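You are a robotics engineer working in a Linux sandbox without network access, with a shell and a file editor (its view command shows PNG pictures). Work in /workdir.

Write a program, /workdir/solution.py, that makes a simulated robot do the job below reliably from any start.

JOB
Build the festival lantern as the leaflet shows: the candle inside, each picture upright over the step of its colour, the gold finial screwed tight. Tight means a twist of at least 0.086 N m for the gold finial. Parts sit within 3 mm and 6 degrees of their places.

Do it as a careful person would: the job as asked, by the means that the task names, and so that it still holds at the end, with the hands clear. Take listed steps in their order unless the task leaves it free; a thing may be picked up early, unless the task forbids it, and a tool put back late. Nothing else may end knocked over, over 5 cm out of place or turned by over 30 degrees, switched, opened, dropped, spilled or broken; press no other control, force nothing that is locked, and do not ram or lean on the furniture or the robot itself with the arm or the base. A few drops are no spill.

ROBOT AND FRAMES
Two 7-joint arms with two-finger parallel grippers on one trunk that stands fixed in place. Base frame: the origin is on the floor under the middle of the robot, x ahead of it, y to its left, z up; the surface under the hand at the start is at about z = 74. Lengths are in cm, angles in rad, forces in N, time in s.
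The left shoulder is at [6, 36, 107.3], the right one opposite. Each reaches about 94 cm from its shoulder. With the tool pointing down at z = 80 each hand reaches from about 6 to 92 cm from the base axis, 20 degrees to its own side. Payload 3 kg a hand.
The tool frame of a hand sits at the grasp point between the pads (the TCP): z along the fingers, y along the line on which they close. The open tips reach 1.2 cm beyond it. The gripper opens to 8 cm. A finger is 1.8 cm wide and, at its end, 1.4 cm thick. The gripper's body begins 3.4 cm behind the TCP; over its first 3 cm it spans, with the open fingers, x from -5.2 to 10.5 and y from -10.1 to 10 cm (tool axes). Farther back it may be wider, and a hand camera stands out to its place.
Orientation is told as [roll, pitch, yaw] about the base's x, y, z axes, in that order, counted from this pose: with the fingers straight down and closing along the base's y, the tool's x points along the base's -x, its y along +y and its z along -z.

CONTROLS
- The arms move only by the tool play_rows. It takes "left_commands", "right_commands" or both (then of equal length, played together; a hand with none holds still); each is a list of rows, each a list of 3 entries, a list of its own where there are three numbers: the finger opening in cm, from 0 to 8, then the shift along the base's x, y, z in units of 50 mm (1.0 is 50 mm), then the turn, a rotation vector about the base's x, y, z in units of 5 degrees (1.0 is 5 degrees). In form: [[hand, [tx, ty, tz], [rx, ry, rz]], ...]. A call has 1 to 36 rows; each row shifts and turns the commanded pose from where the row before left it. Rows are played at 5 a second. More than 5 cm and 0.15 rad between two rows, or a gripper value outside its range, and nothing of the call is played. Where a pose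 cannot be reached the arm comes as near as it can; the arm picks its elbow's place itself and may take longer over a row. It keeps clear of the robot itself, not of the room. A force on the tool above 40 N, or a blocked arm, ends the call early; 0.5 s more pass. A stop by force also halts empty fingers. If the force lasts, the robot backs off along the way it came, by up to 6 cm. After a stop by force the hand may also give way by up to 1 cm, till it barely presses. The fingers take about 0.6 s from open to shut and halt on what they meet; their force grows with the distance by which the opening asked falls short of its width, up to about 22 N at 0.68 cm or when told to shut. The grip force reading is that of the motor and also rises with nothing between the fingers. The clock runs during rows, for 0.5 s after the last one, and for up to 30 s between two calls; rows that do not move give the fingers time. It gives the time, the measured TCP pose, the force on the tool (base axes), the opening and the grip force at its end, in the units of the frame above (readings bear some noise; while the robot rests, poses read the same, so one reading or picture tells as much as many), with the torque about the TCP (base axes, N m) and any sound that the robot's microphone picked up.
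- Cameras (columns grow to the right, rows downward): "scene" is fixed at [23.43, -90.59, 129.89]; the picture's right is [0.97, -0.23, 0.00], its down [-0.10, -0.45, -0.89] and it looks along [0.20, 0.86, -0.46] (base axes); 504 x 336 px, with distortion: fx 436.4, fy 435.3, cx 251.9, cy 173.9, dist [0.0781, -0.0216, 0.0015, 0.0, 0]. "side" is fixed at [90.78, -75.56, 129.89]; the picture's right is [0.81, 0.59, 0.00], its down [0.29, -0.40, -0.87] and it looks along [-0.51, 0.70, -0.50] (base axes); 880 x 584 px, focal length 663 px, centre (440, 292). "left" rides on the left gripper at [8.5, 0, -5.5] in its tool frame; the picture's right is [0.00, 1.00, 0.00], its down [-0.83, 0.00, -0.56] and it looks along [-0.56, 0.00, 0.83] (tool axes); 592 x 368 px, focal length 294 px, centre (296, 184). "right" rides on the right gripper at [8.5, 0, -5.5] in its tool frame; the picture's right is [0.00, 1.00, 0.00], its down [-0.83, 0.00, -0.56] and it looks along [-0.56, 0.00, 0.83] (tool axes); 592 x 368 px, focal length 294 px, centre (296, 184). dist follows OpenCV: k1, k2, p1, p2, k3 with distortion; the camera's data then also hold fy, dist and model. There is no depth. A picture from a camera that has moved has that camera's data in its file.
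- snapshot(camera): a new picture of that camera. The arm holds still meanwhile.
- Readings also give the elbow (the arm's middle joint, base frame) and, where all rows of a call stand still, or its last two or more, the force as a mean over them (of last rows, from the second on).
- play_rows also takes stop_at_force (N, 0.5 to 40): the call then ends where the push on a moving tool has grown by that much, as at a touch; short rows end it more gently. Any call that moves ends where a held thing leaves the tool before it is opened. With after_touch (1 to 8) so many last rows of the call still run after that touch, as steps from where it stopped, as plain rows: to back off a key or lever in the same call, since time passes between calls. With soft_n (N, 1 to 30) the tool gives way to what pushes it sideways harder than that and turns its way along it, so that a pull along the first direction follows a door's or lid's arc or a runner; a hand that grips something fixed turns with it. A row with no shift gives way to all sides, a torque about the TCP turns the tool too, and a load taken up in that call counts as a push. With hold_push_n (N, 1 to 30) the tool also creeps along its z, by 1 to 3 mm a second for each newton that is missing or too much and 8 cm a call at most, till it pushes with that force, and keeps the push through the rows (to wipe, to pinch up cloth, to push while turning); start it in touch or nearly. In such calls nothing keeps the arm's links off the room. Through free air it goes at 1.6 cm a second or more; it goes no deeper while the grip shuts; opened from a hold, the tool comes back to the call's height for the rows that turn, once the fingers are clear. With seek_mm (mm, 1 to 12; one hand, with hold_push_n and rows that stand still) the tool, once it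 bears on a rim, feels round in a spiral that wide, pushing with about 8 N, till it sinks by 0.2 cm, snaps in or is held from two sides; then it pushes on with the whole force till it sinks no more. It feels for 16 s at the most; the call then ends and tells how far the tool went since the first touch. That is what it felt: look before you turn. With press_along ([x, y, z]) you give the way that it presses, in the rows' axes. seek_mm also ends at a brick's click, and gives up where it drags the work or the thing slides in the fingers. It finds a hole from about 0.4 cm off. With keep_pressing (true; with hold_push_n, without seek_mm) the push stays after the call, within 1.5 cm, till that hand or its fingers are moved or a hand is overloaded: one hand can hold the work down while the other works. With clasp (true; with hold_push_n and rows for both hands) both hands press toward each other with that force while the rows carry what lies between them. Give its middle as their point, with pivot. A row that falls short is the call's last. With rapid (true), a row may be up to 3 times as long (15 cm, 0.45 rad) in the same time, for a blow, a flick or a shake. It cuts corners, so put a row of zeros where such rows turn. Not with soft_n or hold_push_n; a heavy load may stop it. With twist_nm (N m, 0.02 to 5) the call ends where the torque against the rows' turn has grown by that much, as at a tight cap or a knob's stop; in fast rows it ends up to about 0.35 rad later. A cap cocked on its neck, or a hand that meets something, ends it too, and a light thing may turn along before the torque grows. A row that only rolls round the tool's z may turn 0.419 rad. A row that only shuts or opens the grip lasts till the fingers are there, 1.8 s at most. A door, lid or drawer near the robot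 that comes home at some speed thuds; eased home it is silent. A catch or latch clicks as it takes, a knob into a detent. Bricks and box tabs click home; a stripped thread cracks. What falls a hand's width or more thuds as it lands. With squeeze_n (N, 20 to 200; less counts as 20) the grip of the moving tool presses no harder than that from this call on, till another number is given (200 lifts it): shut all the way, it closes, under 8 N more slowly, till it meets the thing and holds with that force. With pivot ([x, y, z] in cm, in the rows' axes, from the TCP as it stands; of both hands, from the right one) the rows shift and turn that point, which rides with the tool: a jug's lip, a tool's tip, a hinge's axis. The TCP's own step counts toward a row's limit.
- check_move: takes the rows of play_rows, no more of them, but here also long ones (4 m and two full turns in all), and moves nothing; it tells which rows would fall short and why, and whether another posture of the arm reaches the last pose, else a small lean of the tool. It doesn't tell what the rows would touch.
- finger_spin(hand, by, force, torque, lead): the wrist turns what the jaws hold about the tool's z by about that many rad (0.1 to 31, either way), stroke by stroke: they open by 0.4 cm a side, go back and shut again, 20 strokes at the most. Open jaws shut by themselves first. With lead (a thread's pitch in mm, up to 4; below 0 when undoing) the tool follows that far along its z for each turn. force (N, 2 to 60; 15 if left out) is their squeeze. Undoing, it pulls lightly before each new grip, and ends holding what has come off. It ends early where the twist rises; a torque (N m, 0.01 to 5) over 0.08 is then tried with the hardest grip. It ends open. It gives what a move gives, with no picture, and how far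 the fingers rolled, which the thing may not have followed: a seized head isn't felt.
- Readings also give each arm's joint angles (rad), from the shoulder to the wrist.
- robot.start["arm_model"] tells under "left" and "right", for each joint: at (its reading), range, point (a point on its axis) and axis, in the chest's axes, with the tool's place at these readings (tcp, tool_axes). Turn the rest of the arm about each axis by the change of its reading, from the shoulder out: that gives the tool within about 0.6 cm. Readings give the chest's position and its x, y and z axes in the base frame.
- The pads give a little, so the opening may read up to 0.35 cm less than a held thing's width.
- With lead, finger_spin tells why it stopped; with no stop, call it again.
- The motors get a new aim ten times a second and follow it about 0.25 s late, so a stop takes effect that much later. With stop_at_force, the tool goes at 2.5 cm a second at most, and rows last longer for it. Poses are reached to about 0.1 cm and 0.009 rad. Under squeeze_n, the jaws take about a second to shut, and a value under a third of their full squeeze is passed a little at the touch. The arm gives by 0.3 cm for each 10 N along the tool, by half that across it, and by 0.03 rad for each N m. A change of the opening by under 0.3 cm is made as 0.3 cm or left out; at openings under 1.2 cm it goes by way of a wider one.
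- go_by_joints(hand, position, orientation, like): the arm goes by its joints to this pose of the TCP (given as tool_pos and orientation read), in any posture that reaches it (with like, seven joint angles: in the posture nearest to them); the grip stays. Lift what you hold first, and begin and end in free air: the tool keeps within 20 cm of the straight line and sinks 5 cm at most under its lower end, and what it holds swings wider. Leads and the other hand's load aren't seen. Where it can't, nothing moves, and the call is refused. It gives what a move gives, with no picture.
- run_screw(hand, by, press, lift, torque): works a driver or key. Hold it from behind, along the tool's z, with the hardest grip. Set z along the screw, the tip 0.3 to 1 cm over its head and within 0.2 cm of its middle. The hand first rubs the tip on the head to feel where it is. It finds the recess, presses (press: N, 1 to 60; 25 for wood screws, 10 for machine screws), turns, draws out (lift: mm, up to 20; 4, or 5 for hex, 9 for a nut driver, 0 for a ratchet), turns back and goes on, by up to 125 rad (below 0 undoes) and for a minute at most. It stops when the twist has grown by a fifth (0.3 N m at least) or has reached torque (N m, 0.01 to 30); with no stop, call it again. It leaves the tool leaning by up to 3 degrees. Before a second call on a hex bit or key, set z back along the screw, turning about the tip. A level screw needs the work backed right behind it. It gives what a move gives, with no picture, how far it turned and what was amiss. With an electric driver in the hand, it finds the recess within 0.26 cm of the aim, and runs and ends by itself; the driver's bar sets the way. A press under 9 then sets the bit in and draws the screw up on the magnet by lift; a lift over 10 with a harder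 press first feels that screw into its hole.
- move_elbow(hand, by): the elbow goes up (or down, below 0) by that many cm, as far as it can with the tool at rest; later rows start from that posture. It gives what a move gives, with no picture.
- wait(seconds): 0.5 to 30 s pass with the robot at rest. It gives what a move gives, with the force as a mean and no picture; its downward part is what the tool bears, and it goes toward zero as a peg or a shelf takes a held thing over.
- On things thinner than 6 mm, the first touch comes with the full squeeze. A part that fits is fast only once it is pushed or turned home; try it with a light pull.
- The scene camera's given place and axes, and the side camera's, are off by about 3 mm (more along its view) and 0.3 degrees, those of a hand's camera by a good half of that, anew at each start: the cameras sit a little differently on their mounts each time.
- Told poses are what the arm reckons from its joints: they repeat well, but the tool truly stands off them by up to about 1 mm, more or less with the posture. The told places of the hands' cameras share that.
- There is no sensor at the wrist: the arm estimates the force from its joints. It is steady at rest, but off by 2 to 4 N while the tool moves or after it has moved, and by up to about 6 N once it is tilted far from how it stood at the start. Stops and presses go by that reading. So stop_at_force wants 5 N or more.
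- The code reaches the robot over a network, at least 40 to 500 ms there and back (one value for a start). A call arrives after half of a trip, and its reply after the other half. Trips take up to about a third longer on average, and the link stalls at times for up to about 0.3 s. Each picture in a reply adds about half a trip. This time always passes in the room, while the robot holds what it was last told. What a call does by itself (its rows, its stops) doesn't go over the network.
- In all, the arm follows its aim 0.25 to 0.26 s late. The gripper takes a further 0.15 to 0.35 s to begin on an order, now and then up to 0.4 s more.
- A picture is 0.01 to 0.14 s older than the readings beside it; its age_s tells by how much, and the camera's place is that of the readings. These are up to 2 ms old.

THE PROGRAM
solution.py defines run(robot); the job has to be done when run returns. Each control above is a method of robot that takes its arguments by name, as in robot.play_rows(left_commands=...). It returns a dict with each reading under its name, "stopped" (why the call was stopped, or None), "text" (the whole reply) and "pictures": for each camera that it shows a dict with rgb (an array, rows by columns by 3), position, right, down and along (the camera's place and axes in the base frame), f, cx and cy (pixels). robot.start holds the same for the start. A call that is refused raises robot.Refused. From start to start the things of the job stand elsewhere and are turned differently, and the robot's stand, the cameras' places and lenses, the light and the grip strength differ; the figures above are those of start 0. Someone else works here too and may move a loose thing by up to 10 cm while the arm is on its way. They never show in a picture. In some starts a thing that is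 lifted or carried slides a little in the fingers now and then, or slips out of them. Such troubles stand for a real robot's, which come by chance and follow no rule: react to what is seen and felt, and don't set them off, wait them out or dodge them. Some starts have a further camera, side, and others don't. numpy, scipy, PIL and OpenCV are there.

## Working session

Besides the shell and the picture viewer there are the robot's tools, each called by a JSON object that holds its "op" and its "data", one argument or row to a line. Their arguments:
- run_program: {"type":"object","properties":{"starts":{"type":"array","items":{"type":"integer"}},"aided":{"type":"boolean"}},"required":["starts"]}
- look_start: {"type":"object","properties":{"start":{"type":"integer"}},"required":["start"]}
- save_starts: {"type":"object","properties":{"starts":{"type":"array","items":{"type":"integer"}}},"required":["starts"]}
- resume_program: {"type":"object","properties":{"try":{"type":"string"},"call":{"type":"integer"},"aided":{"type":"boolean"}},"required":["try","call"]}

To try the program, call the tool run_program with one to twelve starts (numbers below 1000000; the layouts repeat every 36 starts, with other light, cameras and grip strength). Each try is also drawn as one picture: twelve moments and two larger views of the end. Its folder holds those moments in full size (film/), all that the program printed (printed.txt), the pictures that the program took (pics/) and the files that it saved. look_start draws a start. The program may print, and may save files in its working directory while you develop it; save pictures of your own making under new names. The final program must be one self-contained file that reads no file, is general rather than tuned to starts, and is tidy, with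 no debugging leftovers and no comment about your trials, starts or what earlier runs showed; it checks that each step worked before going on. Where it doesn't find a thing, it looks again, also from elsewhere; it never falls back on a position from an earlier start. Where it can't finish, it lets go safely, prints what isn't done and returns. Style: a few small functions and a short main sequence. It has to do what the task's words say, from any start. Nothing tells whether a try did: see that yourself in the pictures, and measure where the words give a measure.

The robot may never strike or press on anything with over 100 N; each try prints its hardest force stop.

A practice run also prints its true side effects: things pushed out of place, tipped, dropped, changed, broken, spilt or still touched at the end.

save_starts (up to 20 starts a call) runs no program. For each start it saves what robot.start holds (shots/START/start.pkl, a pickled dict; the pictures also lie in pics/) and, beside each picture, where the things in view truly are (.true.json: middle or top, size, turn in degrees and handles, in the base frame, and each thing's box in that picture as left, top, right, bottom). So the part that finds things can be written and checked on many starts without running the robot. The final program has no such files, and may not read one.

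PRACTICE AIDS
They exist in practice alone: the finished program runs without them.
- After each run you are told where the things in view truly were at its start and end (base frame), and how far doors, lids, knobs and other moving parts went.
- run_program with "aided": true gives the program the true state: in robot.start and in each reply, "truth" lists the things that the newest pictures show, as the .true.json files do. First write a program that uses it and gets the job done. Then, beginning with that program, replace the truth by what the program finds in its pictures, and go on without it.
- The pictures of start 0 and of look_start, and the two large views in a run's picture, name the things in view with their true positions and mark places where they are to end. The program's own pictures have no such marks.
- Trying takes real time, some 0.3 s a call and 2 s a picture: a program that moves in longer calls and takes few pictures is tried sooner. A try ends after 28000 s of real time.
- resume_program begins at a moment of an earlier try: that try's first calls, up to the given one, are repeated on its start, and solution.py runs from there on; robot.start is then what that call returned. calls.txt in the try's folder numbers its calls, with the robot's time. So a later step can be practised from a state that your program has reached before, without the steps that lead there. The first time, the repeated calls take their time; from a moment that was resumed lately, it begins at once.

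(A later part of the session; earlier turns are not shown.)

```bash
cd /workdir; cat > dev/summ.py <<'E'
import pickle, json, glob, numpy as np
def truth(i):
    s=pickle.load(open(f'shots/{i}/start.pkl','rb'))
    th={}
    for c in s['pictures']:
        for t in json.load(open(f'shots/{i}/pics/000_{c}.true.json'))['things']:
            th[(t['name'],tuple(t.get('centre',t.get('top',[]))))]=t
    return s,list(th.values())
if __name__=='__main__':
  for i in range(36):
    s,th=truth(i)
    print('==',i,len(s['pictures']), s['left_tool_pos'], s['right_tool_pos'], s['chest position'], s['chest axes'][0])
    o=[]
    for t in th:
        if 'size' not in t: o.append(str(t)); continue
        n=t['name']
        if n=='lantern post' and any(x.startswith('post') for x in o): continue
        if 'panel' in n and 'yellow' not in n: continue
        n=n.replace('lantern ','').replace('picture panel','').replace('green craft ','').replace('battery ','').replace('gold ','')
        o.append(f"{n} {t['centre']} {t['yaw']:.0f}"+(f" T{t['tilt']}" if t['tilt'] else ''))
    print('   ','; '.join(o))
E
python3 dev/summ.py
```

```text
== 0 4 [51.45, 12.67, 108.71] [54.25, -27.63, 100.32] [0.01, 0.01, 107.31] [1.0, 0.0004, 0.0]
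    plinth [48.5, -6.2, 76.4] -90; candle [27.1, 20.7, 77.8] -80; post [33.5, 26.3, 81.4] -90; yellow  [32.5, -22.2, 80.4] 0; top frame [50.5, 15.9, 79.3] 41; large roof [54.3, -27.9, 76.7] 132; small roof [51.2, 33.2, 76.2] -78 T9; finial [24.1, -8.9, 76.2] 64 T31; board [42.5, -6.2, 75.3] -90; leaflet [78.1, 18.6, 87.3] -82
== 1 4 [54.01, 26.79, 105.11] [59.68, -27.97, 104.85] [-0.01, -0.02, 107.3] [1.0, 0.0004, 0.0]
    plinth [40.0, -6.2, 76.4] -174; candle [23.2, -23.9, 77.1] -63 T22; post [32.9, 30.0, 81.4] -89; yellow  [32.5, -18.5, 80.4] 1; top frame [47.6, 15.0, 79.3] -174; large roof [51.3, -30.0, 76.7] 4; small roof [54.3, 35.7, 76.4] 176 T12; finial [25.4, 6.4, 76.8] 140; leaflet [81.7, 16.1, 87.3] -75; {'name': 'yellow t-shirt', 'centre': [61.6, -51.1, 75.2], 'corners': [[49.1, -44.0, 74.2], [49.5, -60.3, 75.1], [71.6, -58.5, 75.8], [71.1, -44.0, 77.0]], 'top_z': 77.9, 'own_corners': [[49.1, -44.0, 74.2], [50.4, -43.7, 75.2], [59.2, -52.2, 75.6], [59.7, -53.8, 74.5]], 'lies_open': 0.25, 'neck': [51.9, -58.3, 74.9], 'box': [664, 535, 880, 584]}
== 2 4 [59.89, 20.55, 107.85] [65.27, -20.89, 109.52] [-0.0, 0.02, 107.31] [1.0, 0.0004, 0.0]
    plinth [64.8, -4.6, 76.4] 107; candle [46.9, 0.1, 77.8] -51; post [52.6, 31.9, 81.4] -89; yellow  [52.3, -16.6, 80.4] 1; top frame [66.8, 15.5, 79.3] -179; large roof [72.8, -30.7, 76.7] -108; small roof [73.1, 37.6, 76.5] 33 T10; finial [43.9, -28.7, 76.2] 138 T28; board [62.1, -0.4, 75.3] -89; leaflet [97.5, 22.4, 87.3] -78
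== 3 4 [66.61, 19.87, 105.94] [59.97, -27.51, 99.39] [-0.01, 0.0, 107.32] [1.0, 0.0, 0.0]
    plinth [47.8, -6.0, 76.4] -90; candle [26.3, -5.5, 77.8] -118; post [32.8, 26.5, 81.4] -90; yellow  [31.9, -22.0, 80.4] 0; top frame [50.3, 11.8, 79.3] -90; large roof [48.3, -26.9, 76.7] 29; small roof [48.8, 25.9, 76.6] 81; finial [28.7, 3.6, 76.8] -117; leaflet [80.1, 17.1, 87.3] -86; board [41.8, -6.0, 75.3] -90
== 4 4 [48.57, 17.2, 103.54] [49.68, -21.93, 103.3] [0.0, -0.0, 107.28] [1.0, 0.0004, 0.0]
    plinth [54.1, -6.0, 76.4] -90; candle [28.9, -2.7, 77.1] 39 T24; post [38.9, 26.4, 81.4] -90; yellow  [38.2, -22.1, 80.4] 0; top frame [57.4, 14.4, 79.3] -84; large roof [56.0, -29.9, 76.7] 145; small roof [57.9, 29.1, 76.6] -14; finial [31.6, -15.2, 76.8] 144; board [48.1, -6.0, 75.3] -90; leaflet [84.2, 17.3, 87.3] -110
== 5 4 [63.2, 19.52, 110.17] [48.37, -24.14, 105.17] [-0.01, -0.01, 107.31] [1.0, 0.0004, 0.0]
    plinth [62.5, -4.7, 76.4] 93; candle [42.9, -23.6, 77.1] -12 T23; post [54.2, 30.8, 81.4] -91; yellow  [52.3, -17.7, 80.4] -1; top frame [69.0, 13.4, 79.3] -1; large roof [74.0, -26.0, 76.7] 13; small roof [71.1, 36.5, 76.4] 158 T9; finial [46.9, 3.0, 76.8] 61; board [62.6, -1.8, 75.3] -91; leaflet [98.8, 23.0, 87.3] -74
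== 6 4 [45.74, 26.85, 105.32] [54.6, -16.52, 104.43] [0.01, 0.0, 107.32] [1.0, 0.0004, 0.0]
    plinth [48.6, 2.0, 76.4] 105; candle [32.5, 1.3, 77.8] 178; post [33.5, 36.3, 81.4] -90; yellow  [32.5, -12.2, 80.4] 0; top frame [51.0, 21.6, 79.3] -90; large roof [49.9, -23.3, 76.7] -71; small roof [46.1, 41.4, 76.5] 48 T10; finial [22.1, 0.5, 75.0] -114 T111; leaflet [75.2, 27.5, 87.3] -85; board [42.5, 3.8, 75.3] -90
== 7 4 [58.03, 34.41, 110.09] [62.9, -12.66, 109.05] [0.02, 0.0, 107.32] [1.0, 0.0004, 0.0]
    plinth [51.9, 3.6, 76.4] -89; candle [30.3, 15.0, 77.8] 27; post [36.3, 35.8, 81.4] -89; yellow  [36.2, -12.7, 80.4] 1; top frame [54.1, 21.4, 79.3] -89; large roof [58.7, -20.0, 76.7] -76; small roof [48.5, 39.9, 76.6] -74; finial [30.9, 2.1, 76.8] -39; leaflet [80.3, 30.3, 87.3] -99; board [45.9, 3.5, 75.3] -89
== 8 4 [54.3, 17.08, 104.04] [53.59, -22.74, 103.19] [-0.0, 0.01, 107.3] [1.0, 0.0004, 0.0]
    plinth [69.7, -4.2, 76.4] 70; candle [44.8, -1.4, 77.8] 93; post [53.7, 29.7, 81.4] -92; yellow  [51.2, -18.8, 80.4] -2; top frame [70.7, 14.5, 79.3] -92; large roof [71.8, -29.3, 76.7] 71; small roof [62.5, 30.4, 76.6] -118; finial [47.4, 5.4, 76.8] 84; board [61.7, -3.1, 75.3] -92; leaflet [93.4, 24.9, 87.3] -88
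== 9 4 [49.9, 19.26, 108.23] [54.31, -24.09, 109.67] [0.01, -0.01, 107.32] [1.0, 0.0, 0.0]
    plinth [57.1, 0.4, 76.4] -89; candle [37.8, 1.9, 77.8] -175; post [41.7, 32.7, 81.4] -89; yellow  [41.2, -15.8, 80.4] 1; top frame [57.4, 19.9, 79.3] -178; large roof [58.3, -24.9, 76.7] 93; small roof [50.9, 36.5, 76.6] 167; finial [37.2, -8.4, 76.8] 39; board [51.1, 0.3, 75.3] -89
== 10 4 [48.01, 27.72, 99.56] [53.35, -15.1, 106.3] [0.03, -0.0, 107.3] [1.0, 0.0004, 0.0]
    plinth [53.8, 2.3, 76.4] -90; candle [33.2, -7.9, 77.8] -79; post [38.8, 34.8, 81.4] -90; yellow  [37.7, -13.7, 80.4] 0; top frame [56.3, 20.1, 79.3] -90; large roof [58.7, -20.3, 76.7] -114; small roof [52.2, 40.5, 76.4] 113 T10; finial [28.5, 14.7, 75.6] -179; board [47.8, 2.3, 75.3] -90; leaflet [84.6, 27.6, 87.3] -94
== 11 4 [40.61, 32.4, 101.01] [57.25, -10.62, 107.84] [-0.01, -0.01, 107.3] [1.0, 0.0004, 0.0]
    plinth [54.3, 2.6, 76.4] 87; candle [31.5, -1.9, 77.8] 98; post [38.7, 42.1, 81.4] -91; yellow  [37.3, -6.3, 80.4] -1; top frame [53.3, 24.0, 79.3] -80; large roof [58.6, -18.9, 76.7] 2; small roof [58.9, 44.5, 76.6] -101; finial [28.9, 21.8, 76.2] 143 T27; board [47.4, 9.6, 75.3] -91
== 12 4 [56.07, 16.02, 104.31] [56.59, -22.35, 107.84] [-0.01, -0.01, 107.3] [1.0, 0.0004, 0.0]
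    plinth [49.6, -4.2, 76.4] -18; candle [28.0, 18.7, 77.1] 52 T21; post [38.5, 26.3, 81.4] -90; yellow  [37.5, -22.2, 80.4] 0; top frame [47.6, 18.4, 79.3] 90; large roof [56.4, -35.6, 76.7] -44; small roof [52.7, 32.7, 76.3] -87 T11; finial [30.7, -12.4, 76.8] 42; leaflet [84.7, 20.4, 87.3] -78; board [47.5, -6.2, 75.3] -90
== 13 4 [47.95, 22.87, 108.24] [66.47, -14.95, 108.16] [-0.01, 0.0, 107.31] [1.0, 0.0, 0.0]
    plinth [50.9, 1.2, 76.4] -114; candle [30.9, 25.3, 77.8] -26; post [38.5, 36.3, 81.4] -90; yellow  [37.5, -12.2, 80.4] 0; top frame [56.0, 21.6, 79.3] -90; large roof [59.2, -20.5, 76.7] -16; small roof [55.9, 38.2, 76.6] 14; finial [28.8, -20.7, 75.6] -108; board [47.5, 3.8, 75.3] -90; leaflet [83.3, 25.4, 87.3] -100
== 14 4 [63.79, 16.56, 107.8] [44.61, -32.34, 102.82] [-0.0, 0.02, 107.3] [1.0, 0.0004, 0.0]
    plinth [53.7, -15.6, 76.4] -178; candle [28.4, 7.8, 76.7] -11; post [38.5, 26.3, 81.4] -90; yellow  [37.5, -22.2, 80.4] 0; top frame [56.0, 11.6, 79.3] -90; large roof [57.0, -35.9, 76.7] -41; small roof [53.5, 26.3, 76.6] 149; finial [34.9, -7.1, 76.8] -147; leaflet [78.2, 12.8, 87.3] -89; board [47.5, -6.2, 75.3] -90
== 15 4 [58.88, 10.41, 106.54] [42.99, -29.83, 104.17] [-0.0, -0.0, 107.3] [1.0, 0.0004, 0.0]
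    plinth [43.9, -9.3, 76.4] 15; candle [28.2, 2.7, 77.8] -90; post [33.5, 26.3, 81.4] -90; yellow  [32.5, -22.2, 80.4] 0; top frame [51.0, 11.6, 79.3] -90; large roof [47.8, -31.8, 76.7] 75; small roof [54.8, 25.3, 76.6] -90; finial [28.1, -12.6, 76.8] -135; leaflet [73.7, 8.1, 87.3] -86; board [42.5, -6.2, 75.3] -90
== 16 4 [58.05, 21.22, 100.53] [56.77, -28.71, 102.03] [0.0, -0.0, 107.3] [1.0, 0.0, 0.0]
    plinth [56.6, 0.2, 76.4] 2; candle [43.2, -1.7, 77.8] 39; post [44.1, 30.7, 81.4] -90; yellow  [43.1, -17.8, 80.4] 0; top frame [61.6, 16.0, 79.3] -90; large roof [64.2, -30.6, 76.7] -74; small roof [52.9, 36.2, 76.4] -132 T9; finial [34.7, -13.0, 76.2] 118 T29; leaflet [87.2, 21.2, 87.3] -105; board [53.1, -1.8, 75.3] -90
== 17 4 [62.99, 27.59, 99.37] [62.51, -25.93, 101.59] [0.01, -0.01, 107.31] [1.0, 0.0, 0.0]
    plinth [48.5, -1.2, 76.4] -90; candle [26.8, 15.0, 77.8] -103; post [33.5, 31.3, 81.4] -90; yellow  [32.5, -17.2, 80.4] 0; top frame [48.1, 16.1, 79.3] -76; large roof [52.2, -31.6, 76.7] 147; small roof [50.4, 34.9, 76.6] -85; finial [23.8, -5.3, 76.2] -112 T25; leaflet [79.8, 15.8, 87.3] -105; {'name': 'yellow t-shirt', 'centre': [61.6, -51.2, 75.2], 'corners': [[49.1, -44.1, 74.2], [49.5, -60.3, 75.1], [71.5, -58.5, 75.8], [71.1, -44.0, 77.0]], 'top_z': 77.9, 'own_corners': [[49.1, -44.1, 74.2], [50.4, -43.8, 75.2], [59.2, -52.2, 75.6], [59.7, -53.8, 74.5]], 'lies_open': 0.25, 'neck': [51.8, -58.3, 74.9], 'box': [606, 488, 880, 584]}
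== 18 4 [62.29, 29.16, 100.2] [62.0, -28.06, 102.82] [0.01, -0.02, 107.3] [1.0, 0.0, 0.0]
    plinth [57.0, 0.0, 76.4] -90; candle [39.4, 0.1, 77.8] 75; post [41.8, 32.4, 81.4] -90; yellow  [41.1, -16.1, 80.4] 0; top frame [53.3, 18.7, 79.3] -157; large roof [62.4, -22.6, 76.7] 79; small roof [61.1, 36.5, 76.6] 51; finial [38.7, -11.2, 76.8] -75; leaflet [87.5, 27.1, 87.3] -96; {'name': 'yellow t-shirt', 'centre': [71.6, -51.2, 75.2], 'corners': [[59.1, -44.1, 74.2], [59.5, -60.3, 75.1], [81.5, -58.5, 75.8], [81.1, -44.0, 77.0]], 'top_z': 77.9, 'own_corners': [[59.1, -44.1, 74.2], [60.4, -43.8, 75.2], [69.2, -52.2, 75.6], [69.7, -53.8, 74.5]], 'lies_open': 0.25, 'neck': [61.8, -58.3, 74.9], 'box': [622, 385, 771, 477]}
== 19 4 [56.19, 27.52, 101.04] [56.15, -19.45, 104.7] [0.01, 0.01, 107.3] [1.0, 0.0004, 0.0]
    plinth [48.9, -2.7, 76.4] 177; candle [32.7, -20.2, 77.1] -173 T23; post [44.0, 29.9, 81.4] -91; yellow  [42.1, -18.6, 80.4] -1; top frame [55.4, 15.9, 79.3] -77; large roof [60.1, -32.3, 76.7] 12; small roof [52.8, 35.8, 76.4] -68 T9; finial [36.0, 19.8, 76.8] 17; board [52.4, -2.8, 75.3] -91; leaflet [90.2, 18.7, 87.3] -96
== 20 4 [50.7, 23.83, 110.0] [65.33, -18.9, 102.93] [0.02, 0.01, 107.29] [1.0, 0.0004, 0.0]
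    plinth [50.2, -2.5, 76.4] 107; candle [26.2, 15.5, 77.8] -164; post [32.9, 31.6, 81.4] -90; yellow  [32.1, -16.9, 80.4] 0; top frame [45.3, 17.0, 79.3] 18; large roof [49.6, -27.1, 76.7] 98; small roof [48.6, 34.9, 76.6] 166; finial [26.9, -9.0, 76.8] -122; leaflet [75.8, 25.1, 87.3] -92; board [42.1, -0.8, 75.3] -90
== 21 4 [59.27, 31.68, 107.95] [59.09, -28.55, 103.22] [-0.01, 0.01, 107.29] [1.0, 0.0, 0.0]
    plinth [68.5, -1.2, 76.4] -90; candle [43.6, -9.7, 76.7] -74; post [53.5, 31.3, 81.4] -90; yellow  [52.5, -17.2, 80.4] 0; top frame [71.0, 16.6, 79.3] -90; large roof [73.6, -21.1, 76.7] 89; small roof [73.4, 37.8, 76.3] -154 T9; finial [44.0, 18.8, 76.2] -84 T28; board [62.5, -1.2, 75.3] -90; {'name': 'yellow t-shirt', 'centre': [81.6, -51.2, 75.2], 'corners': [[69.1, -44.1, 74.2], [69.5, -60.3, 75.1], [91.5, -58.5, 75.8], [91.1, -44.0, 77.0]], 'top_z': 77.9, 'own_corners': [[69.1, -44.1, 74.2], [70.4, -43.8, 75.2], [79.2, -52.2, 75.6], [79.7, -53.8, 74.5]], 'lies_open': 0.25, 'neck': [71.8, -58.3, 74.9], 'box': [703, 71, 744, 121]}
== 22 4 [47.68, 25.87, 99.77] [53.8, -17.77, 108.22] [-0.01, 0.0, 107.31] [1.0, 0.0004, 0.0]
    plinth [54.5, 2.1, 76.4] 96; candle [33.5, -6.0, 77.8] 93; post [37.6, 36.5, 81.4] -91; yellow  [36.1, -12.0, 80.4] -1; top frame [51.9, 22.2, 79.3] 179; large roof [56.4, -24.0, 76.7] -122; small roof [57.7, 36.6, 76.6] 30; finial [29.5, 7.1, 76.8] -126; board [46.3, 3.9, 75.3] -91; leaflet [82.5, 26.9, 87.3] -81
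== 23 4 [59.98, 26.18, 102.3] [59.04, -30.16, 105.05] [0.01, 0.01, 107.29] [1.0, 0.0004, 0.0]
    plinth [58.1, -5.1, 76.4] -90; candle [43.1, -1.9, 77.8] 88; post [43.2, 27.5, 81.4] -90; yellow  [42.1, -21.0, 80.4] 0; top frame [60.7, 12.7, 79.3] -90; large roof [64.2, -31.0, 76.7] 80; small roof [57.9, 27.5, 76.6] -99; finial [38.9, -11.7, 76.8] -124; leaflet [83.0, 21.9, 87.3] -88; board [52.1, -5.1, 75.3] -90
== 24 4 [64.53, 20.74, 109.22] [64.71, -22.22, 100.89] [-0.0, 0.0, 107.29] [1.0, 0.0004, 0.0]
    plinth [61.9, -3.4, 76.4] -10; candle [33.1, 24.5, 77.1] -80 T22; post [43.5, 31.3, 81.4] -90; yellow  [42.5, -17.2, 80.4] 0; top frame [61.0, 16.6, 79.3] -90; large roof [64.9, -29.2, 76.7] -78; small roof [61.1, 34.0, 76.6] 141; finial [49.3, 9.9, 76.8] -61; leaflet [82.9, 30.7, 87.3] -87; board [52.5, -1.2, 75.3] -90
== 25 4 [53.06, 22.15, 108.68] [51.06, -19.28, 101.97] [0.01, 0.01, 107.3] [1.0, 0.0, 0.0]
    plinth [68.2, -2.9, 76.4] -91; candle [47.3, -11.9, 77.8] 30; post [53.5, 29.7, 81.4] -91; yellow  [52.0, -18.8, 80.4] -1; top frame [64.6, 18.6, 79.3] -99; large roof [71.6, -31.6, 76.7] -4; small roof [68.2, 35.7, 76.3] 20 T9; finial [49.7, -3.0, 76.8] 82; board [62.2, -2.9, 75.3] -91
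== 26 4 [67.11, 18.7, 99.96] [57.61, -27.62, 107.17] [0.01, 0.01, 107.31] [1.0, 0.0004, 0.0]
    plinth [49.6, -5.5, 76.4] 95; candle [29.3, 13.0, 77.8] 43; post [36.3, 26.8, 81.4] -88; yellow  [37.0, -21.7, 80.4] 2; top frame [54.3, 12.8, 79.3] -88; large roof [59.7, -31.6, 76.7] -148; small roof [45.6, 27.7, 76.6] 142; finial [32.3, -14.4, 76.8] -66; leaflet [84.8, 10.0, 87.3] -83; board [46.5, -5.3, 75.3] -88
== 27 4 [51.76, 20.95, 100.73] [59.4, -30.0, 100.55] [-0.01, 0.02, 107.28] [1.0, 0.0, 0.0]
    plinth [56.1, -5.4, 76.4] 174; candle [30.9, -13.3, 77.8] 87; post [38.5, 31.3, 81.4] -90; yellow  [37.5, -17.2, 80.4] 0; top frame [51.3, 14.6, 79.3] 17; large roof [56.6, -25.9, 76.7] -109; small roof [59.9, 36.9, 76.4] -169 T11; finial [29.1, 8.8, 76.2] -61 T31; {'name': 'yellow t-shirt', 'centre': [66.6, -51.2, 75.2], 'corners': [[54.1, -44.1, 74.2], [54.5, -60.3, 75.1], [76.5, -58.5, 75.8], [76.1, -44.0, 77.0]], 'top_z': 77.9, 'own_corners': [[54.1, -44.1, 74.2], [55.4, -43.8, 75.2], [64.2, -52.2, 75.6], [64.7, -53.8, 74.5]], 'lies_open': 0.25, 'neck': [56.8, -58.3, 74.9], 'box': [207, 522, 415, 584]}; board [47.5, -1.2, 75.3] -90
== 28 4 [55.67, 11.17, 110.15] [56.11, -27.87, 104.58] [-0.01, -0.01, 107.29] [1.0, 0.0004, 0.0]
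    plinth [47.9, -8.6, 76.4] -100; candle [28.7, -7.3, 77.8] -179; post [32.0, 24.6, 81.4] -89; yellow  [32.0, -23.9, 80.4] 1; top frame [49.8, 10.3, 79.3] -89; large roof [51.0, -36.2, 76.7] -156; small roof [44.0, 25.1, 76.6] 124; finial [25.9, 8.5, 76.8] -126; leaflet [81.0, 11.3, 87.3] -85; board [41.7, -7.7, 75.3] -89
== 29 4 [56.02, 24.17, 99.78] [59.32, -35.73, 108.72] [-0.02, -0.0, 107.31] [1.0, 0.0004, 0.0]
    plinth [47.2, -4.2, 76.4] -89; candle [25.5, 21.3, 77.8] 109; post [31.5, 28.0, 81.4] -89; yellow  [31.5, -20.5, 80.4] 1; top frame [49.3, 13.7, 79.3] -89; large roof [48.2, -29.5, 76.7] 97; small roof [42.3, 29.6, 76.6] 13; finial [27.9, 0.9, 76.8] -48; leaflet [81.7, 13.6, 87.3] -81; {'name': 'yellow t-shirt', 'centre': [61.6, -56.1, 75.2], 'corners': [[49.1, -49.0, 74.2], [49.5, -65.3, 75.1], [71.6, -63.5, 75.8], [71.1, -49.0, 77.0]], 'top_z': 77.9, 'own_corners': [[49.1, -49.0, 74.2], [50.4, -48.7, 75.2], [59.2, -57.2, 75.6], [59.7, -58.8, 74.5]], 'lies_open': 0.25, 'neck': [51.9, -63.3, 74.9]}
== 30 4 [56.8, 23.67, 104.37] [56.82, -28.95, 107.12] [0.0, -0.02, 107.29] [1.0, 0.0, 0.0]
    plinth [68.3, -4.9, 76.4] -112; candle [43.6, -21.7, 76.7] 6; post [53.5, 31.3, 81.4] -90; yellow  [52.5, -17.2, 80.4] 0; top frame [71.0, 16.6, 79.3] -90; large roof [72.9, -28.3, 76.7] -155; small roof [63.5, 30.6, 76.6] -29; finial [51.2, 1.7, 76.8] 107; board [62.5, -1.2, 75.3] -90; leaflet [94.0, 25.4, 87.3] -81
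== 31 4 [47.46, 21.02, 109.74] [56.45, -25.85, 104.07] [0.02, 0.01, 107.29] [1.0, 0.0004, 0.0]
    plinth [48.5, -0.1, 76.4] -90; candle [26.5, 30.9, 77.8] -55; post [33.8, 32.5, 81.4] -90; yellow  [32.4, -16.0, 80.4] 0; top frame [47.3, 16.9, 79.3] -7; large roof [48.3, -28.8, 76.7] 13; small roof [48.2, 32.1, 76.6] -172; finial [24.0, -27.3, 76.3] 14 T32; {'name': 'yellow t-shirt', 'centre': [61.6, -51.1, 75.2], 'corners': [[49.1, -44.0, 74.2], [49.5, -60.3, 75.1], [71.6, -58.5, 75.8], [71.1, -44.0, 77.0]], 'top_z': 77.9, 'own_corners': [[49.1, -44.0, 74.2], [50.4, -43.7, 75.2], [59.2, -52.2, 75.6], [59.7, -53.8, 74.5]], 'lies_open': 0.25, 'neck': [51.9, -58.3, 74.9], 'box': [541, 395, 694, 486]}; board [42.5, 0.0, 75.3] -90
== 32 4 [56.79, 35.6, 104.43] [52.73, -13.15, 103.88] [-0.0, 0.01, 107.29] [1.0, 0.0004, 0.0]
    plinth [47.6, -0.5, 76.4] -91; candle [31.4, 23.8, 77.8] 90; post [38.8, 35.0, 81.4] -92; yellow  [36.5, -13.5, 80.4] -2; top frame [55.9, 19.8, 79.3] -92; large roof [52.4, -24.1, 76.7] 13; small roof [47.4, 40.4, 76.4] -31 T10; finial [31.7, 4.2, 76.8] 49; leaflet [78.7, 36.0, 87.3] -97; board [47.0, 2.2, 75.3] -92
== 33 4 [52.58, 11.82, 101.17] [47.3, -27.88, 107.79] [-0.01, -0.0, 107.3] [1.0, 0.0004, 0.0]
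    plinth [48.6, -7.3, 76.4] -91; candle [29.3, -6.8, 77.8] 78; post [34.1, 25.4, 81.4] -91; yellow  [32.4, -23.1, 80.4] -1; top frame [49.5, 9.4, 79.3] -97; large roof [52.3, -37.2, 76.7] 24; small roof [42.3, 30.8, 76.4] 9 T11; finial [23.7, -30.0, 76.2] -50 T27; leaflet [72.4, 13.3, 87.3] -92; board [42.6, -7.2, 75.3] -91
== 34 4 [62.65, 19.59, 109.44] [54.5, -32.92, 99.77] [-0.01, 0.0, 107.3] [1.0, 0.0, 0.0]
    plinth [53.7, -4.4, 76.4] -91; post [39.1, 28.3, 81.4] -91; yellow  [37.5, -20.2, 80.4] -1; top frame [56.4, 13.4, 79.3] -91; large roof [52.2, -35.8, 76.7] -98; small roof [50.8, 30.8, 76.6] 57; finial [48.4, -20.5, 76.8] -162; leaflet [82.0, 11.0, 87.3] -76; {'name': 'yellow t-shirt', 'centre': [66.6, -56.2, 75.2], 'corners': [[54.1, -49.1, 74.2], [54.5, -65.3, 75.1], [76.5, -63.5, 75.8], [76.1, -49.0, 77.0]], 'top_z': 77.9, 'own_corners': [[54.1, -49.1, 74.2], [55.4, -48.8, 75.2], [64.2, -57.2, 75.6], [64.7, -58.8, 74.5]], 'lies_open': 0.25, 'neck': [56.8, -63.3, 74.9], 'box': [577, 414, 803, 529]}; board [47.7, -4.3, 75.3] -91
== 35 4 [52.25, 28.1, 104.82] [61.83, -27.45, 104.82] [-0.01, 0.0, 107.3] [1.0, 0.0004, 0.0]
    plinth [49.4, -3.2, 76.4] 80; candle [43.1, 9.5, 77.8] -171; post [38.5, 31.3, 81.4] -90; yellow  [37.5, -17.2, 80.4] 0; top frame [56.0, 16.6, 79.3] -90; large roof [55.8, -28.3, 76.7] -163; small roof [51.1, 30.6, 76.6] -107; finial [31.3, 14.3, 76.8] -82; leaflet [80.9, 20.9, 87.3] -75; {'name': 'yellow t-shirt', 'centre': [66.6, -51.1, 75.2], 'corners': [[54.1, -44.0, 74.2], [54.5, -60.3, 75.1], [76.6, -58.5, 75.8], [76.1, -44.0, 77.0]], 'top_z': 77.9, 'own_corners': [[54.1, -44.0, 74.2], [55.4, -43.7, 75.2], [64.2, -52.2, 75.6], [64.7, -53.8, 74.5]], 'lies_open': 0.25, 'neck': [56.9, -58.3, 74.9], 'box': [304, 468, 560, 584]}
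```

View /workdir/dev/m_scene0.png

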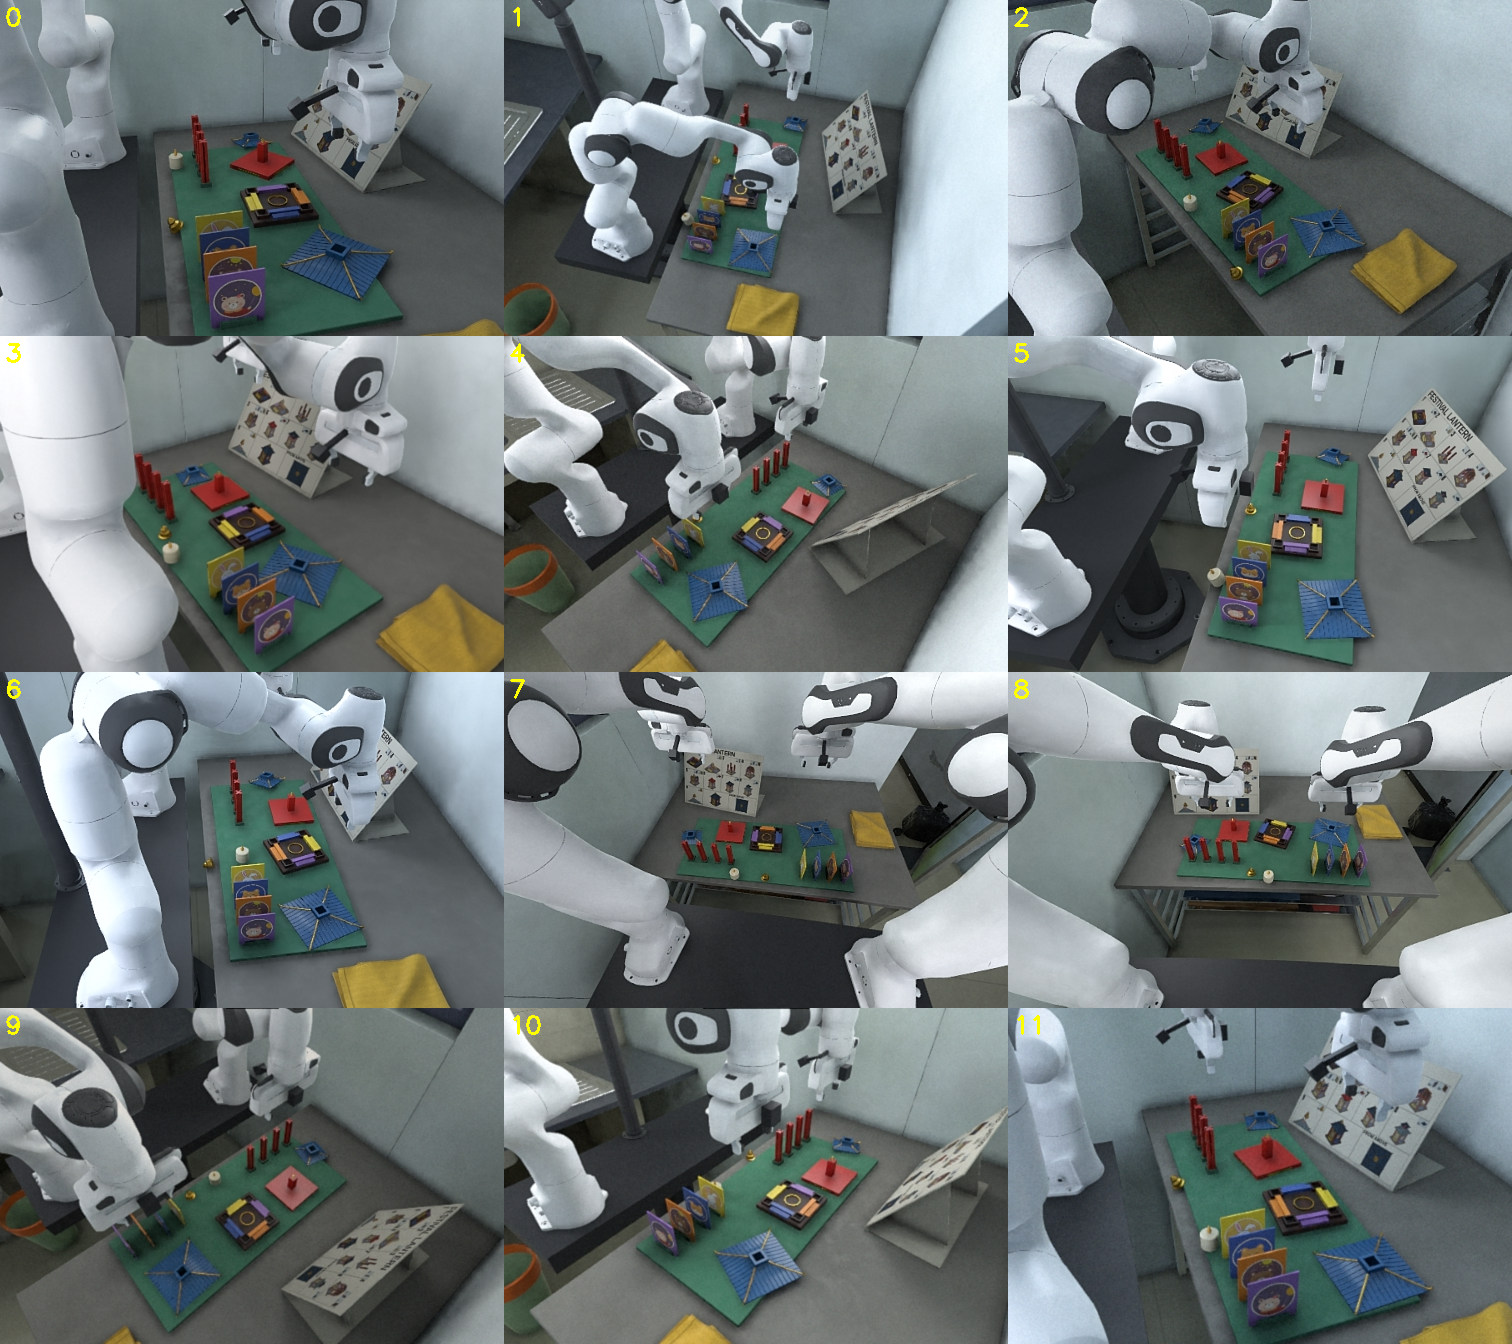

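```bash
cd /workdir; cat > dev/base.py <<'E'
import numpy as np, cv2, pickle, json
from scipy.spatial.transform import Rotation as Rot
DOWN = np.diag([-1.0, 1.0, -1.0])
def rot(roll=0,pitch=0,yaw=0):
    return Rot.from_euler('xyz',[roll,pitch,yaw]).as_matrix() @ DOWN
class Bot:
    def __init__(s, robot):
        s.r=robot; s.last=robot.start; s.grip={'left':8.0,'right':8.0}; s.n=0
    def pose(s,h):
        return np.array(s.last[h+'_tool_pos'],float), rot(*s.last[h+'_orientation'])
    def move(s,h,p,R,step=4.0,astep=0.13,**kw):
        p0,R0=s.pose(h)
        d=np.array(p)-p0; w=Rot.from_matrix(R@R0.T).as_rotvec()
        n=int(max(1,np.ceil(np.linalg.norm(d)/step),np.ceil(np.linalg.norm(w)/astep)))
        rows=[[s.grip[h],list(d/n/5),list(np.degrees(w)/n/5)]]*n
        for i in range(0,n,36):
            s.last=s.r.play_rows(**{h+'_commands':rows[i:i+36]},**kw)
            if s.last['stopped']: print('stopped',s.last['stopped']); break
        p1,R1=s.pose(h)
        print(h,'move err',np.round(p1-p,2),np.round(Rot.from_matrix(R1@R.T).as_rotvec(),3),list(s.last['pictures']) if 'pictures' in s.last else None, s.last['t'])
        return s.last
    def snap(s,c,name):
        r=s.r.snapshot(camera=c); p=r['pictures'][c]
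        pickle.dump(p,open(name+'.pkl','wb'))
        cv2.imwrite(name+'.png',p['rgb'][:,:,::-1])
        return r
CAM=np.array([8.5,0,-5.5])
def look_pose(target,dist,yaw,elev):
    # camera looks at target, from elevation elev (90 = straight down)
    R=Rot.from_euler('z',yaw,degrees=True).as_matrix()@Rot.from_euler('y',elev-55.9,degrees=True).as_matrix()@DOWN
    al=R@np.array([-0.56,0,0.83]); al/=np.linalg.norm(al)
    c=np.array(target)-al*dist
    return c-R@CAM,R
E
cat dev/base.py > solution.py; cat >> solution.py <<'E'
def run(robot):
    b=Bot(robot)
    print(robot.start.get('truth'))
    L=np.array([78.1,18.6,87.3])
    p,R=look_pose(L,36,8,25); b.move('left',p,R); r=b.snap('left','leaf0'); print(r['text']); print(r.keys())
    print(b.last['text'])
    p,R=look_pose(L+[3,8,5],24,8,25); b.move('left',p,R); b.snap('left','leaf1')
    p,R=look_pose(L+[5,-8,5],24,8,25); b.move('left',p,R); b.snap('left','leaf2')
    p,R=look_pose(L+[-3,-8,-3],22,8,35); b.move('left',p,R); b.snap('left','leaf3')
    p,R=look_pose(L+[-5,8,-3],22,8,35); b.move('left',p,R); b.snap('left','leaf4')
    b.move('left',[45,20,105],DOWN)
    p,R=look_pose([50.5,15.9,79],20,0,60); b.move('left',p,R); b.snap('left','frame0')
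    p,R=look_pose([51.2,33.2,77],18,0,70); b.move('left',p,R); b.snap('left','sroof0')
    b.move('left',[45,20,100],DOWN)
    p,R=look_pose([33.5,17.3,87],16,0,80); b.move('left',p,R); b.snap('left','post0')
    p,R=look_pose([33.5,17.3,82],20,0,56); b.move('left',p,R); b.snap('left','post1')
    b.move('left',[45,30,105],DOWN)
    p,R=look_pose([48.5,-6.2,77],20,0,90); b.move('right',p,R); b.snap('right','plinth0')
    p,R=look_pose([48.5,-6.2,77],20,0,56); b.move('right',p,R); b.snap('right','plinth1')
    b.move('right',[45,-20,100],DOWN)
    p,R=look_pose([24.1,-8.9,76],16,0,75); b.move('right',p,R); b.snap('right','fin0')
    b.move('right',[45,-20,100],DOWN)
    p,R=look_pose([54.3,-27.9,77],20,0,75); b.move('right',p,R); b.snap('right','lroof0')
    p,R=look_pose([32.5,-30,80],24,0,75); b.move('right',p,R); b.snap('right','pan0')
    p,R=look_pose([32.5,-36,80],22,90,56); b.move('right',p,R); b.snap('right','pan1')
E
```

```text
(no output)
```

{"op": "run_program", "data": {
  "starts": [0],
  "aided": true
}}

```text
start 0: the program ran to its end; ended at 45 s after 35 calls; force stops 0; side effects: none; picture: runs/003_start0/film.png
truly, at the start (base frame, cm): lantern plinth middle [48.5, -6.2, 76.4], turned -90.0 degrees; battery candle middle [27.1, 20.7, 77.8], turned -80.0 degrees; lantern post middle [33.5, 26.3, 81.4], turned -90.0 degrees; lantern post middle [33.5, 20.3, 81.4], turned -90.0 degrees; lantern post middle [33.5, 14.3, 81.4], turned -90.0 degrees; lantern post middle [33.5, 8.3, 81.4], turned -90.0 degrees; yellow picture panel middle [32.5, -22.2, 80.4], turned 0.0 degrees; blue picture panel middle [32.5, -27.8, 80.4], turned 0.0 degrees; orange picture panel middle [32.5, -33.4, 80.4], turned 0.0 degrees; purple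 picture panel middle [32.5, -39.0, 80.4], turned 0.0 degrees; top frame middle [50.5, 15.9, 79.3], turned 41.0 degrees; large roof middle [54.3, -27.9, 76.7], turned 132.0 degrees; small roof middle [51.2, 33.2, 76.2], turned -78.0 degrees; gold finial middle [24.1, -8.9, 76.2], turned 64.0 degrees; green craft board middle [42.5, -6.2, 75.3], turned -90.0 degrees; lantern leaflet middle [78.1, 18.6, 87.3], turned -82.0 degrees
truly, at the end (base frame, cm): lantern plinth middle [48.5, -6.2, 76.4], turned -90.0 degrees; battery candle middle [27.1, 20.7, 77.8], turned -80.0 degrees; lantern post middle [33.5, 26.3, 81.4], turned -90.0 degrees; lantern post middle [33.5, 20.3, 81.4], turned -90.0 degrees; lantern post middle [33.5, 14.3, 81.4], turned -90.0 degrees; lantern post middle [33.5, 8.3, 81.4], turned -90.0 degrees; yellow picture panel middle [32.5, -22.2, 80.4], turned 0.0 degrees; blue picture panel middle [32.5, -27.8, 80.4], turned 0.0 degrees; orange picture panel middle [32.5, -33.4, 80.4], turned 0.0 degrees; purple picture panel middle [32.5, -39.0, 80.4], turned 0.0 degrees; top frame middle [50.5, 15.9, 79.3], turned 41.0 degrees; large roof middle [54.3, -27.9, 76.7], turned 132.0 degrees; small roof middle [51.2, 33.2, 76.2], turned -78.0 degrees; gold finial middle [24.1, -8.9, 76.2], turned 64.0 degrees; yellow t-shirt middle [61.6, -56.1, 75.2], its own corners (two of the hem, then the upper outer ends) [[49.1, -49.0, 74.2], [50.4, -48.7, 75.2], [59.2, -57.2, 75.6], [59.7, -58.8, 74.5]], the middle of its top edge [51.9, -63.3, 74.9], 25% lying open; green craft board middle [42.5, -6.2, 75.3], turned -90.0 degrees
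3.2, 3.4, 3.2], 'yaw': 64.0, 'tilt': 31, 'foot_top_z': [73.7, 78.8]}, {'name': 'green craft board', 'centre': [42.5, -6.2, 75.3], 'size': [74.0, 34.0, 2.6], 'yaw': -90.0, 'tilt': 0, 'foot_top_z': [74.0, 76.6]}, {'name': 'lantern leaflet', 'centre': [78.1, 18.6, 87.3], 'size': [42.0, 19.3, 26.5], 'yaw': -82.0, 'tilt': 0, 'foot_top_z': [74.0, 100.5]}]
left move err [ 0.02 -0.03 -0.05] [-0.001 -0.003  0.002] [] 1.8
taken
dict_keys(['stopped', 'text', 'taken', 'truth', 'pictures'])
t: 1.8
left_tool_pos: [55.85, 15.44, 102.16]
left_orientation: [-0.002, -0.542, 0.143]
left_wrist_force: [-0.7, -0.3, -0.2]
left_wrist_torque: [0.25, 0.02, 0.13]
left_finger_gap: 7.99
left_grip_force: 0.0
left_joint angles: [0.213, -0.099, 0.178, 2.461, -0.707, 0.387, 1.143]
left_elbow: [10.5, 33.5, 139.48]
right_tool_pos: [54.26, -27.62, 100.32]
right_orientation: [0.0, -0.001, 0.0]
right_wrist_force: [0.3, 0.1, 0.2]
right_wrist_torque: [0.05, 0.06, -0.11]
right_finger_gap: 7.99
right_grip_force: 0.0
right_joint angles: [0.096, -0.086, 0.075, 2.358, 0.009, 0.869, 0.164]
right_elbow: [11.41, -34.91, 139.5]
left joints allow a turn about the tool's z of: [4.712, -0.873]
chest position: [0.01, 0.02, 107.31]
chest axes: [[1.0, 0.0, 0.0], [0.0, 1.0, -0.0001], [0.0, 0.0001, 1.0]]
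left move err [ 0.02 -0.    0.11] [-0.     0.002 -0.002] [] 3.9
left move err [-0.03  0.05 -0.01] [0.003 0.001 0.002] [] 6.1
left move err [ 0.04  0.05 -0.06] [ 0.003 -0.005  0.   ] [] 7.9
left move err [-0.03 -0.06  0.03] [-0.005  0.003 -0.005] [] 10.1
left move err [ 0.02 -0.03  0.02] [ 0.002 -0.002  0.002] [] 12.5
left move err [-0.   -0.04 -0.  ] [-0.002  0.006 -0.004] [] 14.2
left move err [-0.01  0.12 -0.01] [ 0.002 -0.001  0.007] [] 16.7
left move err [-0.01 -0.05  0.03] [ 0.005 -0.002  0.002] [] 19.0
left move err [-0.06 -0.03 -0.02] [-0.002 -0.002 -0.005] [] 20.6
left move err [ 0.12 -0.01  0.01] [-0.002  0.003  0.003] [] 22.6
left move err [-0.01  0.12  0.03] [-0.003 -0.     0.002] [] 25.0
right move err [-0.03  0.08 -0.08] [-0.004  0.002 -0.001] [] 27.4
right move err [ 0.02 -0.03  0.04] [ 0.006  0.    -0.   ] [] 29.6
right move err [-0.02 -0.02  0.03] [ 0.003 -0.002  0.   ] [] 31.7
right move err [-0.05  0.    0.02] [-0.006 -0.003  0.007] [] 33.9
right move err [ 0.06 -0.06  0.1 ] [0.    0.007 0.   ] [] 36.3
right move err [ 0.02  0.03 -0.02] [ 0.004 -0.001 -0.001] [] 38.1
right move err [-0.03 -0.02 -0.05] [-0.003 -0.005 -0.002] [] 40.5
right move err [ 0.08  0.12 -0.01] [0.002 0.002 0.   ] [] 44.3
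```

```bash
cd /workdir; ls runs/003_start0 runs/003_start0/pics | head -80; cat runs/003_start0/calls.txt | cut -c1-200 | head -5; cat > dev/m.py <<'E'
import sys,cv2,numpy as np
# m.py out cols scale files...
out,cols,sc=sys.argv[1],int(sys.argv[2]),float(sys.argv[3])
ims=[]
for f in sys.argv[4:]:
    im=cv2.imread(f); im=cv2.resize(im,None,fx=sc,fy=sc,interpolation=cv2.INTER_CUBIC if sc>1 else cv2.INTER_AREA)
    cv2.putText(im,f.split('/')[-1][:-4],(5,18),0,0.55,(0,255,255),1,cv2.LINE_AA); ims.append(im)
H=max(i.shape[0] for i in ims);W=max(i.shape[1] for i in ims)
ims=[np.pad(i,((0,H-i.shape[0]),(0,W-i.shape[1]),(0,0))) for i in ims]
while len(ims)%cols: ims.append(np.zeros_like(ims[0]))
cv2.imwrite(out,np.vstack([np.hstack(ims[r:r+cols]) for r in range(0,len(ims),cols)]))
E
cd runs/003_start0; python3 -c "
import cv2
for i in range(5):
    cv2.imwrite(f'leafr{i}.png',cv2.imread(f'leaf{i}.png')[::-1,::-1])
"; python3 ../../dev/m.py ../../dev/a.png 1 2.5 leafr0.png;  python3 ../../dev/m.py ../../dev/b.png 2 1.6 leafr[1-4].png
```

```text
runs/003_start0:
calls.txt
film
film.png
fin0.pkl
fin0.png
frame0.pkl
frame0.png
leaf0.pkl
leaf0.png
leaf1.pkl
leaf1.png
leaf2.pkl
leaf2.png
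leaf3.pkl
leaf3.png
leaf4.pkl
leaf4.png
lroof0.pkl
lroof0.png
pan0.pkl
pan0.png
pan1.pkl
pan1.png
pics
plinth0.pkl
plinth0.png
plinth1.pkl
plinth1.png
post0.pkl
post0.png
post1.pkl
post1.png
printed.txt
solution.py
sroof0.pkl
sroof0.png

runs/003_start0/pics:
000_left.json
000_left.png
000_right.json
000_right.png
000_scene.json
000_scene.png
000_side.json
000_side.png
002_left.json
002_left.png
004_left.json
004_left.png
007_left.json
007_left.png
009_left.json
009_left.png
011_left.json
011_left.png
015_left.json
015_left.png
017_left.json
017_left.png
021_left.json
021_left.png
023_left.json
023_left.png
027_right.json
027_right.png
029_right.json
029_right.png
033_right.json
033_right.png
037_right.json
037_right.png
039_right.json
039_right.png
042_right.json
042_right.png
1 1.8 s play_rows
2 2.0 s snapshot
3 3.9 s play_rows
4 4.2 s snapshot
5 6.1 s play_rows
```

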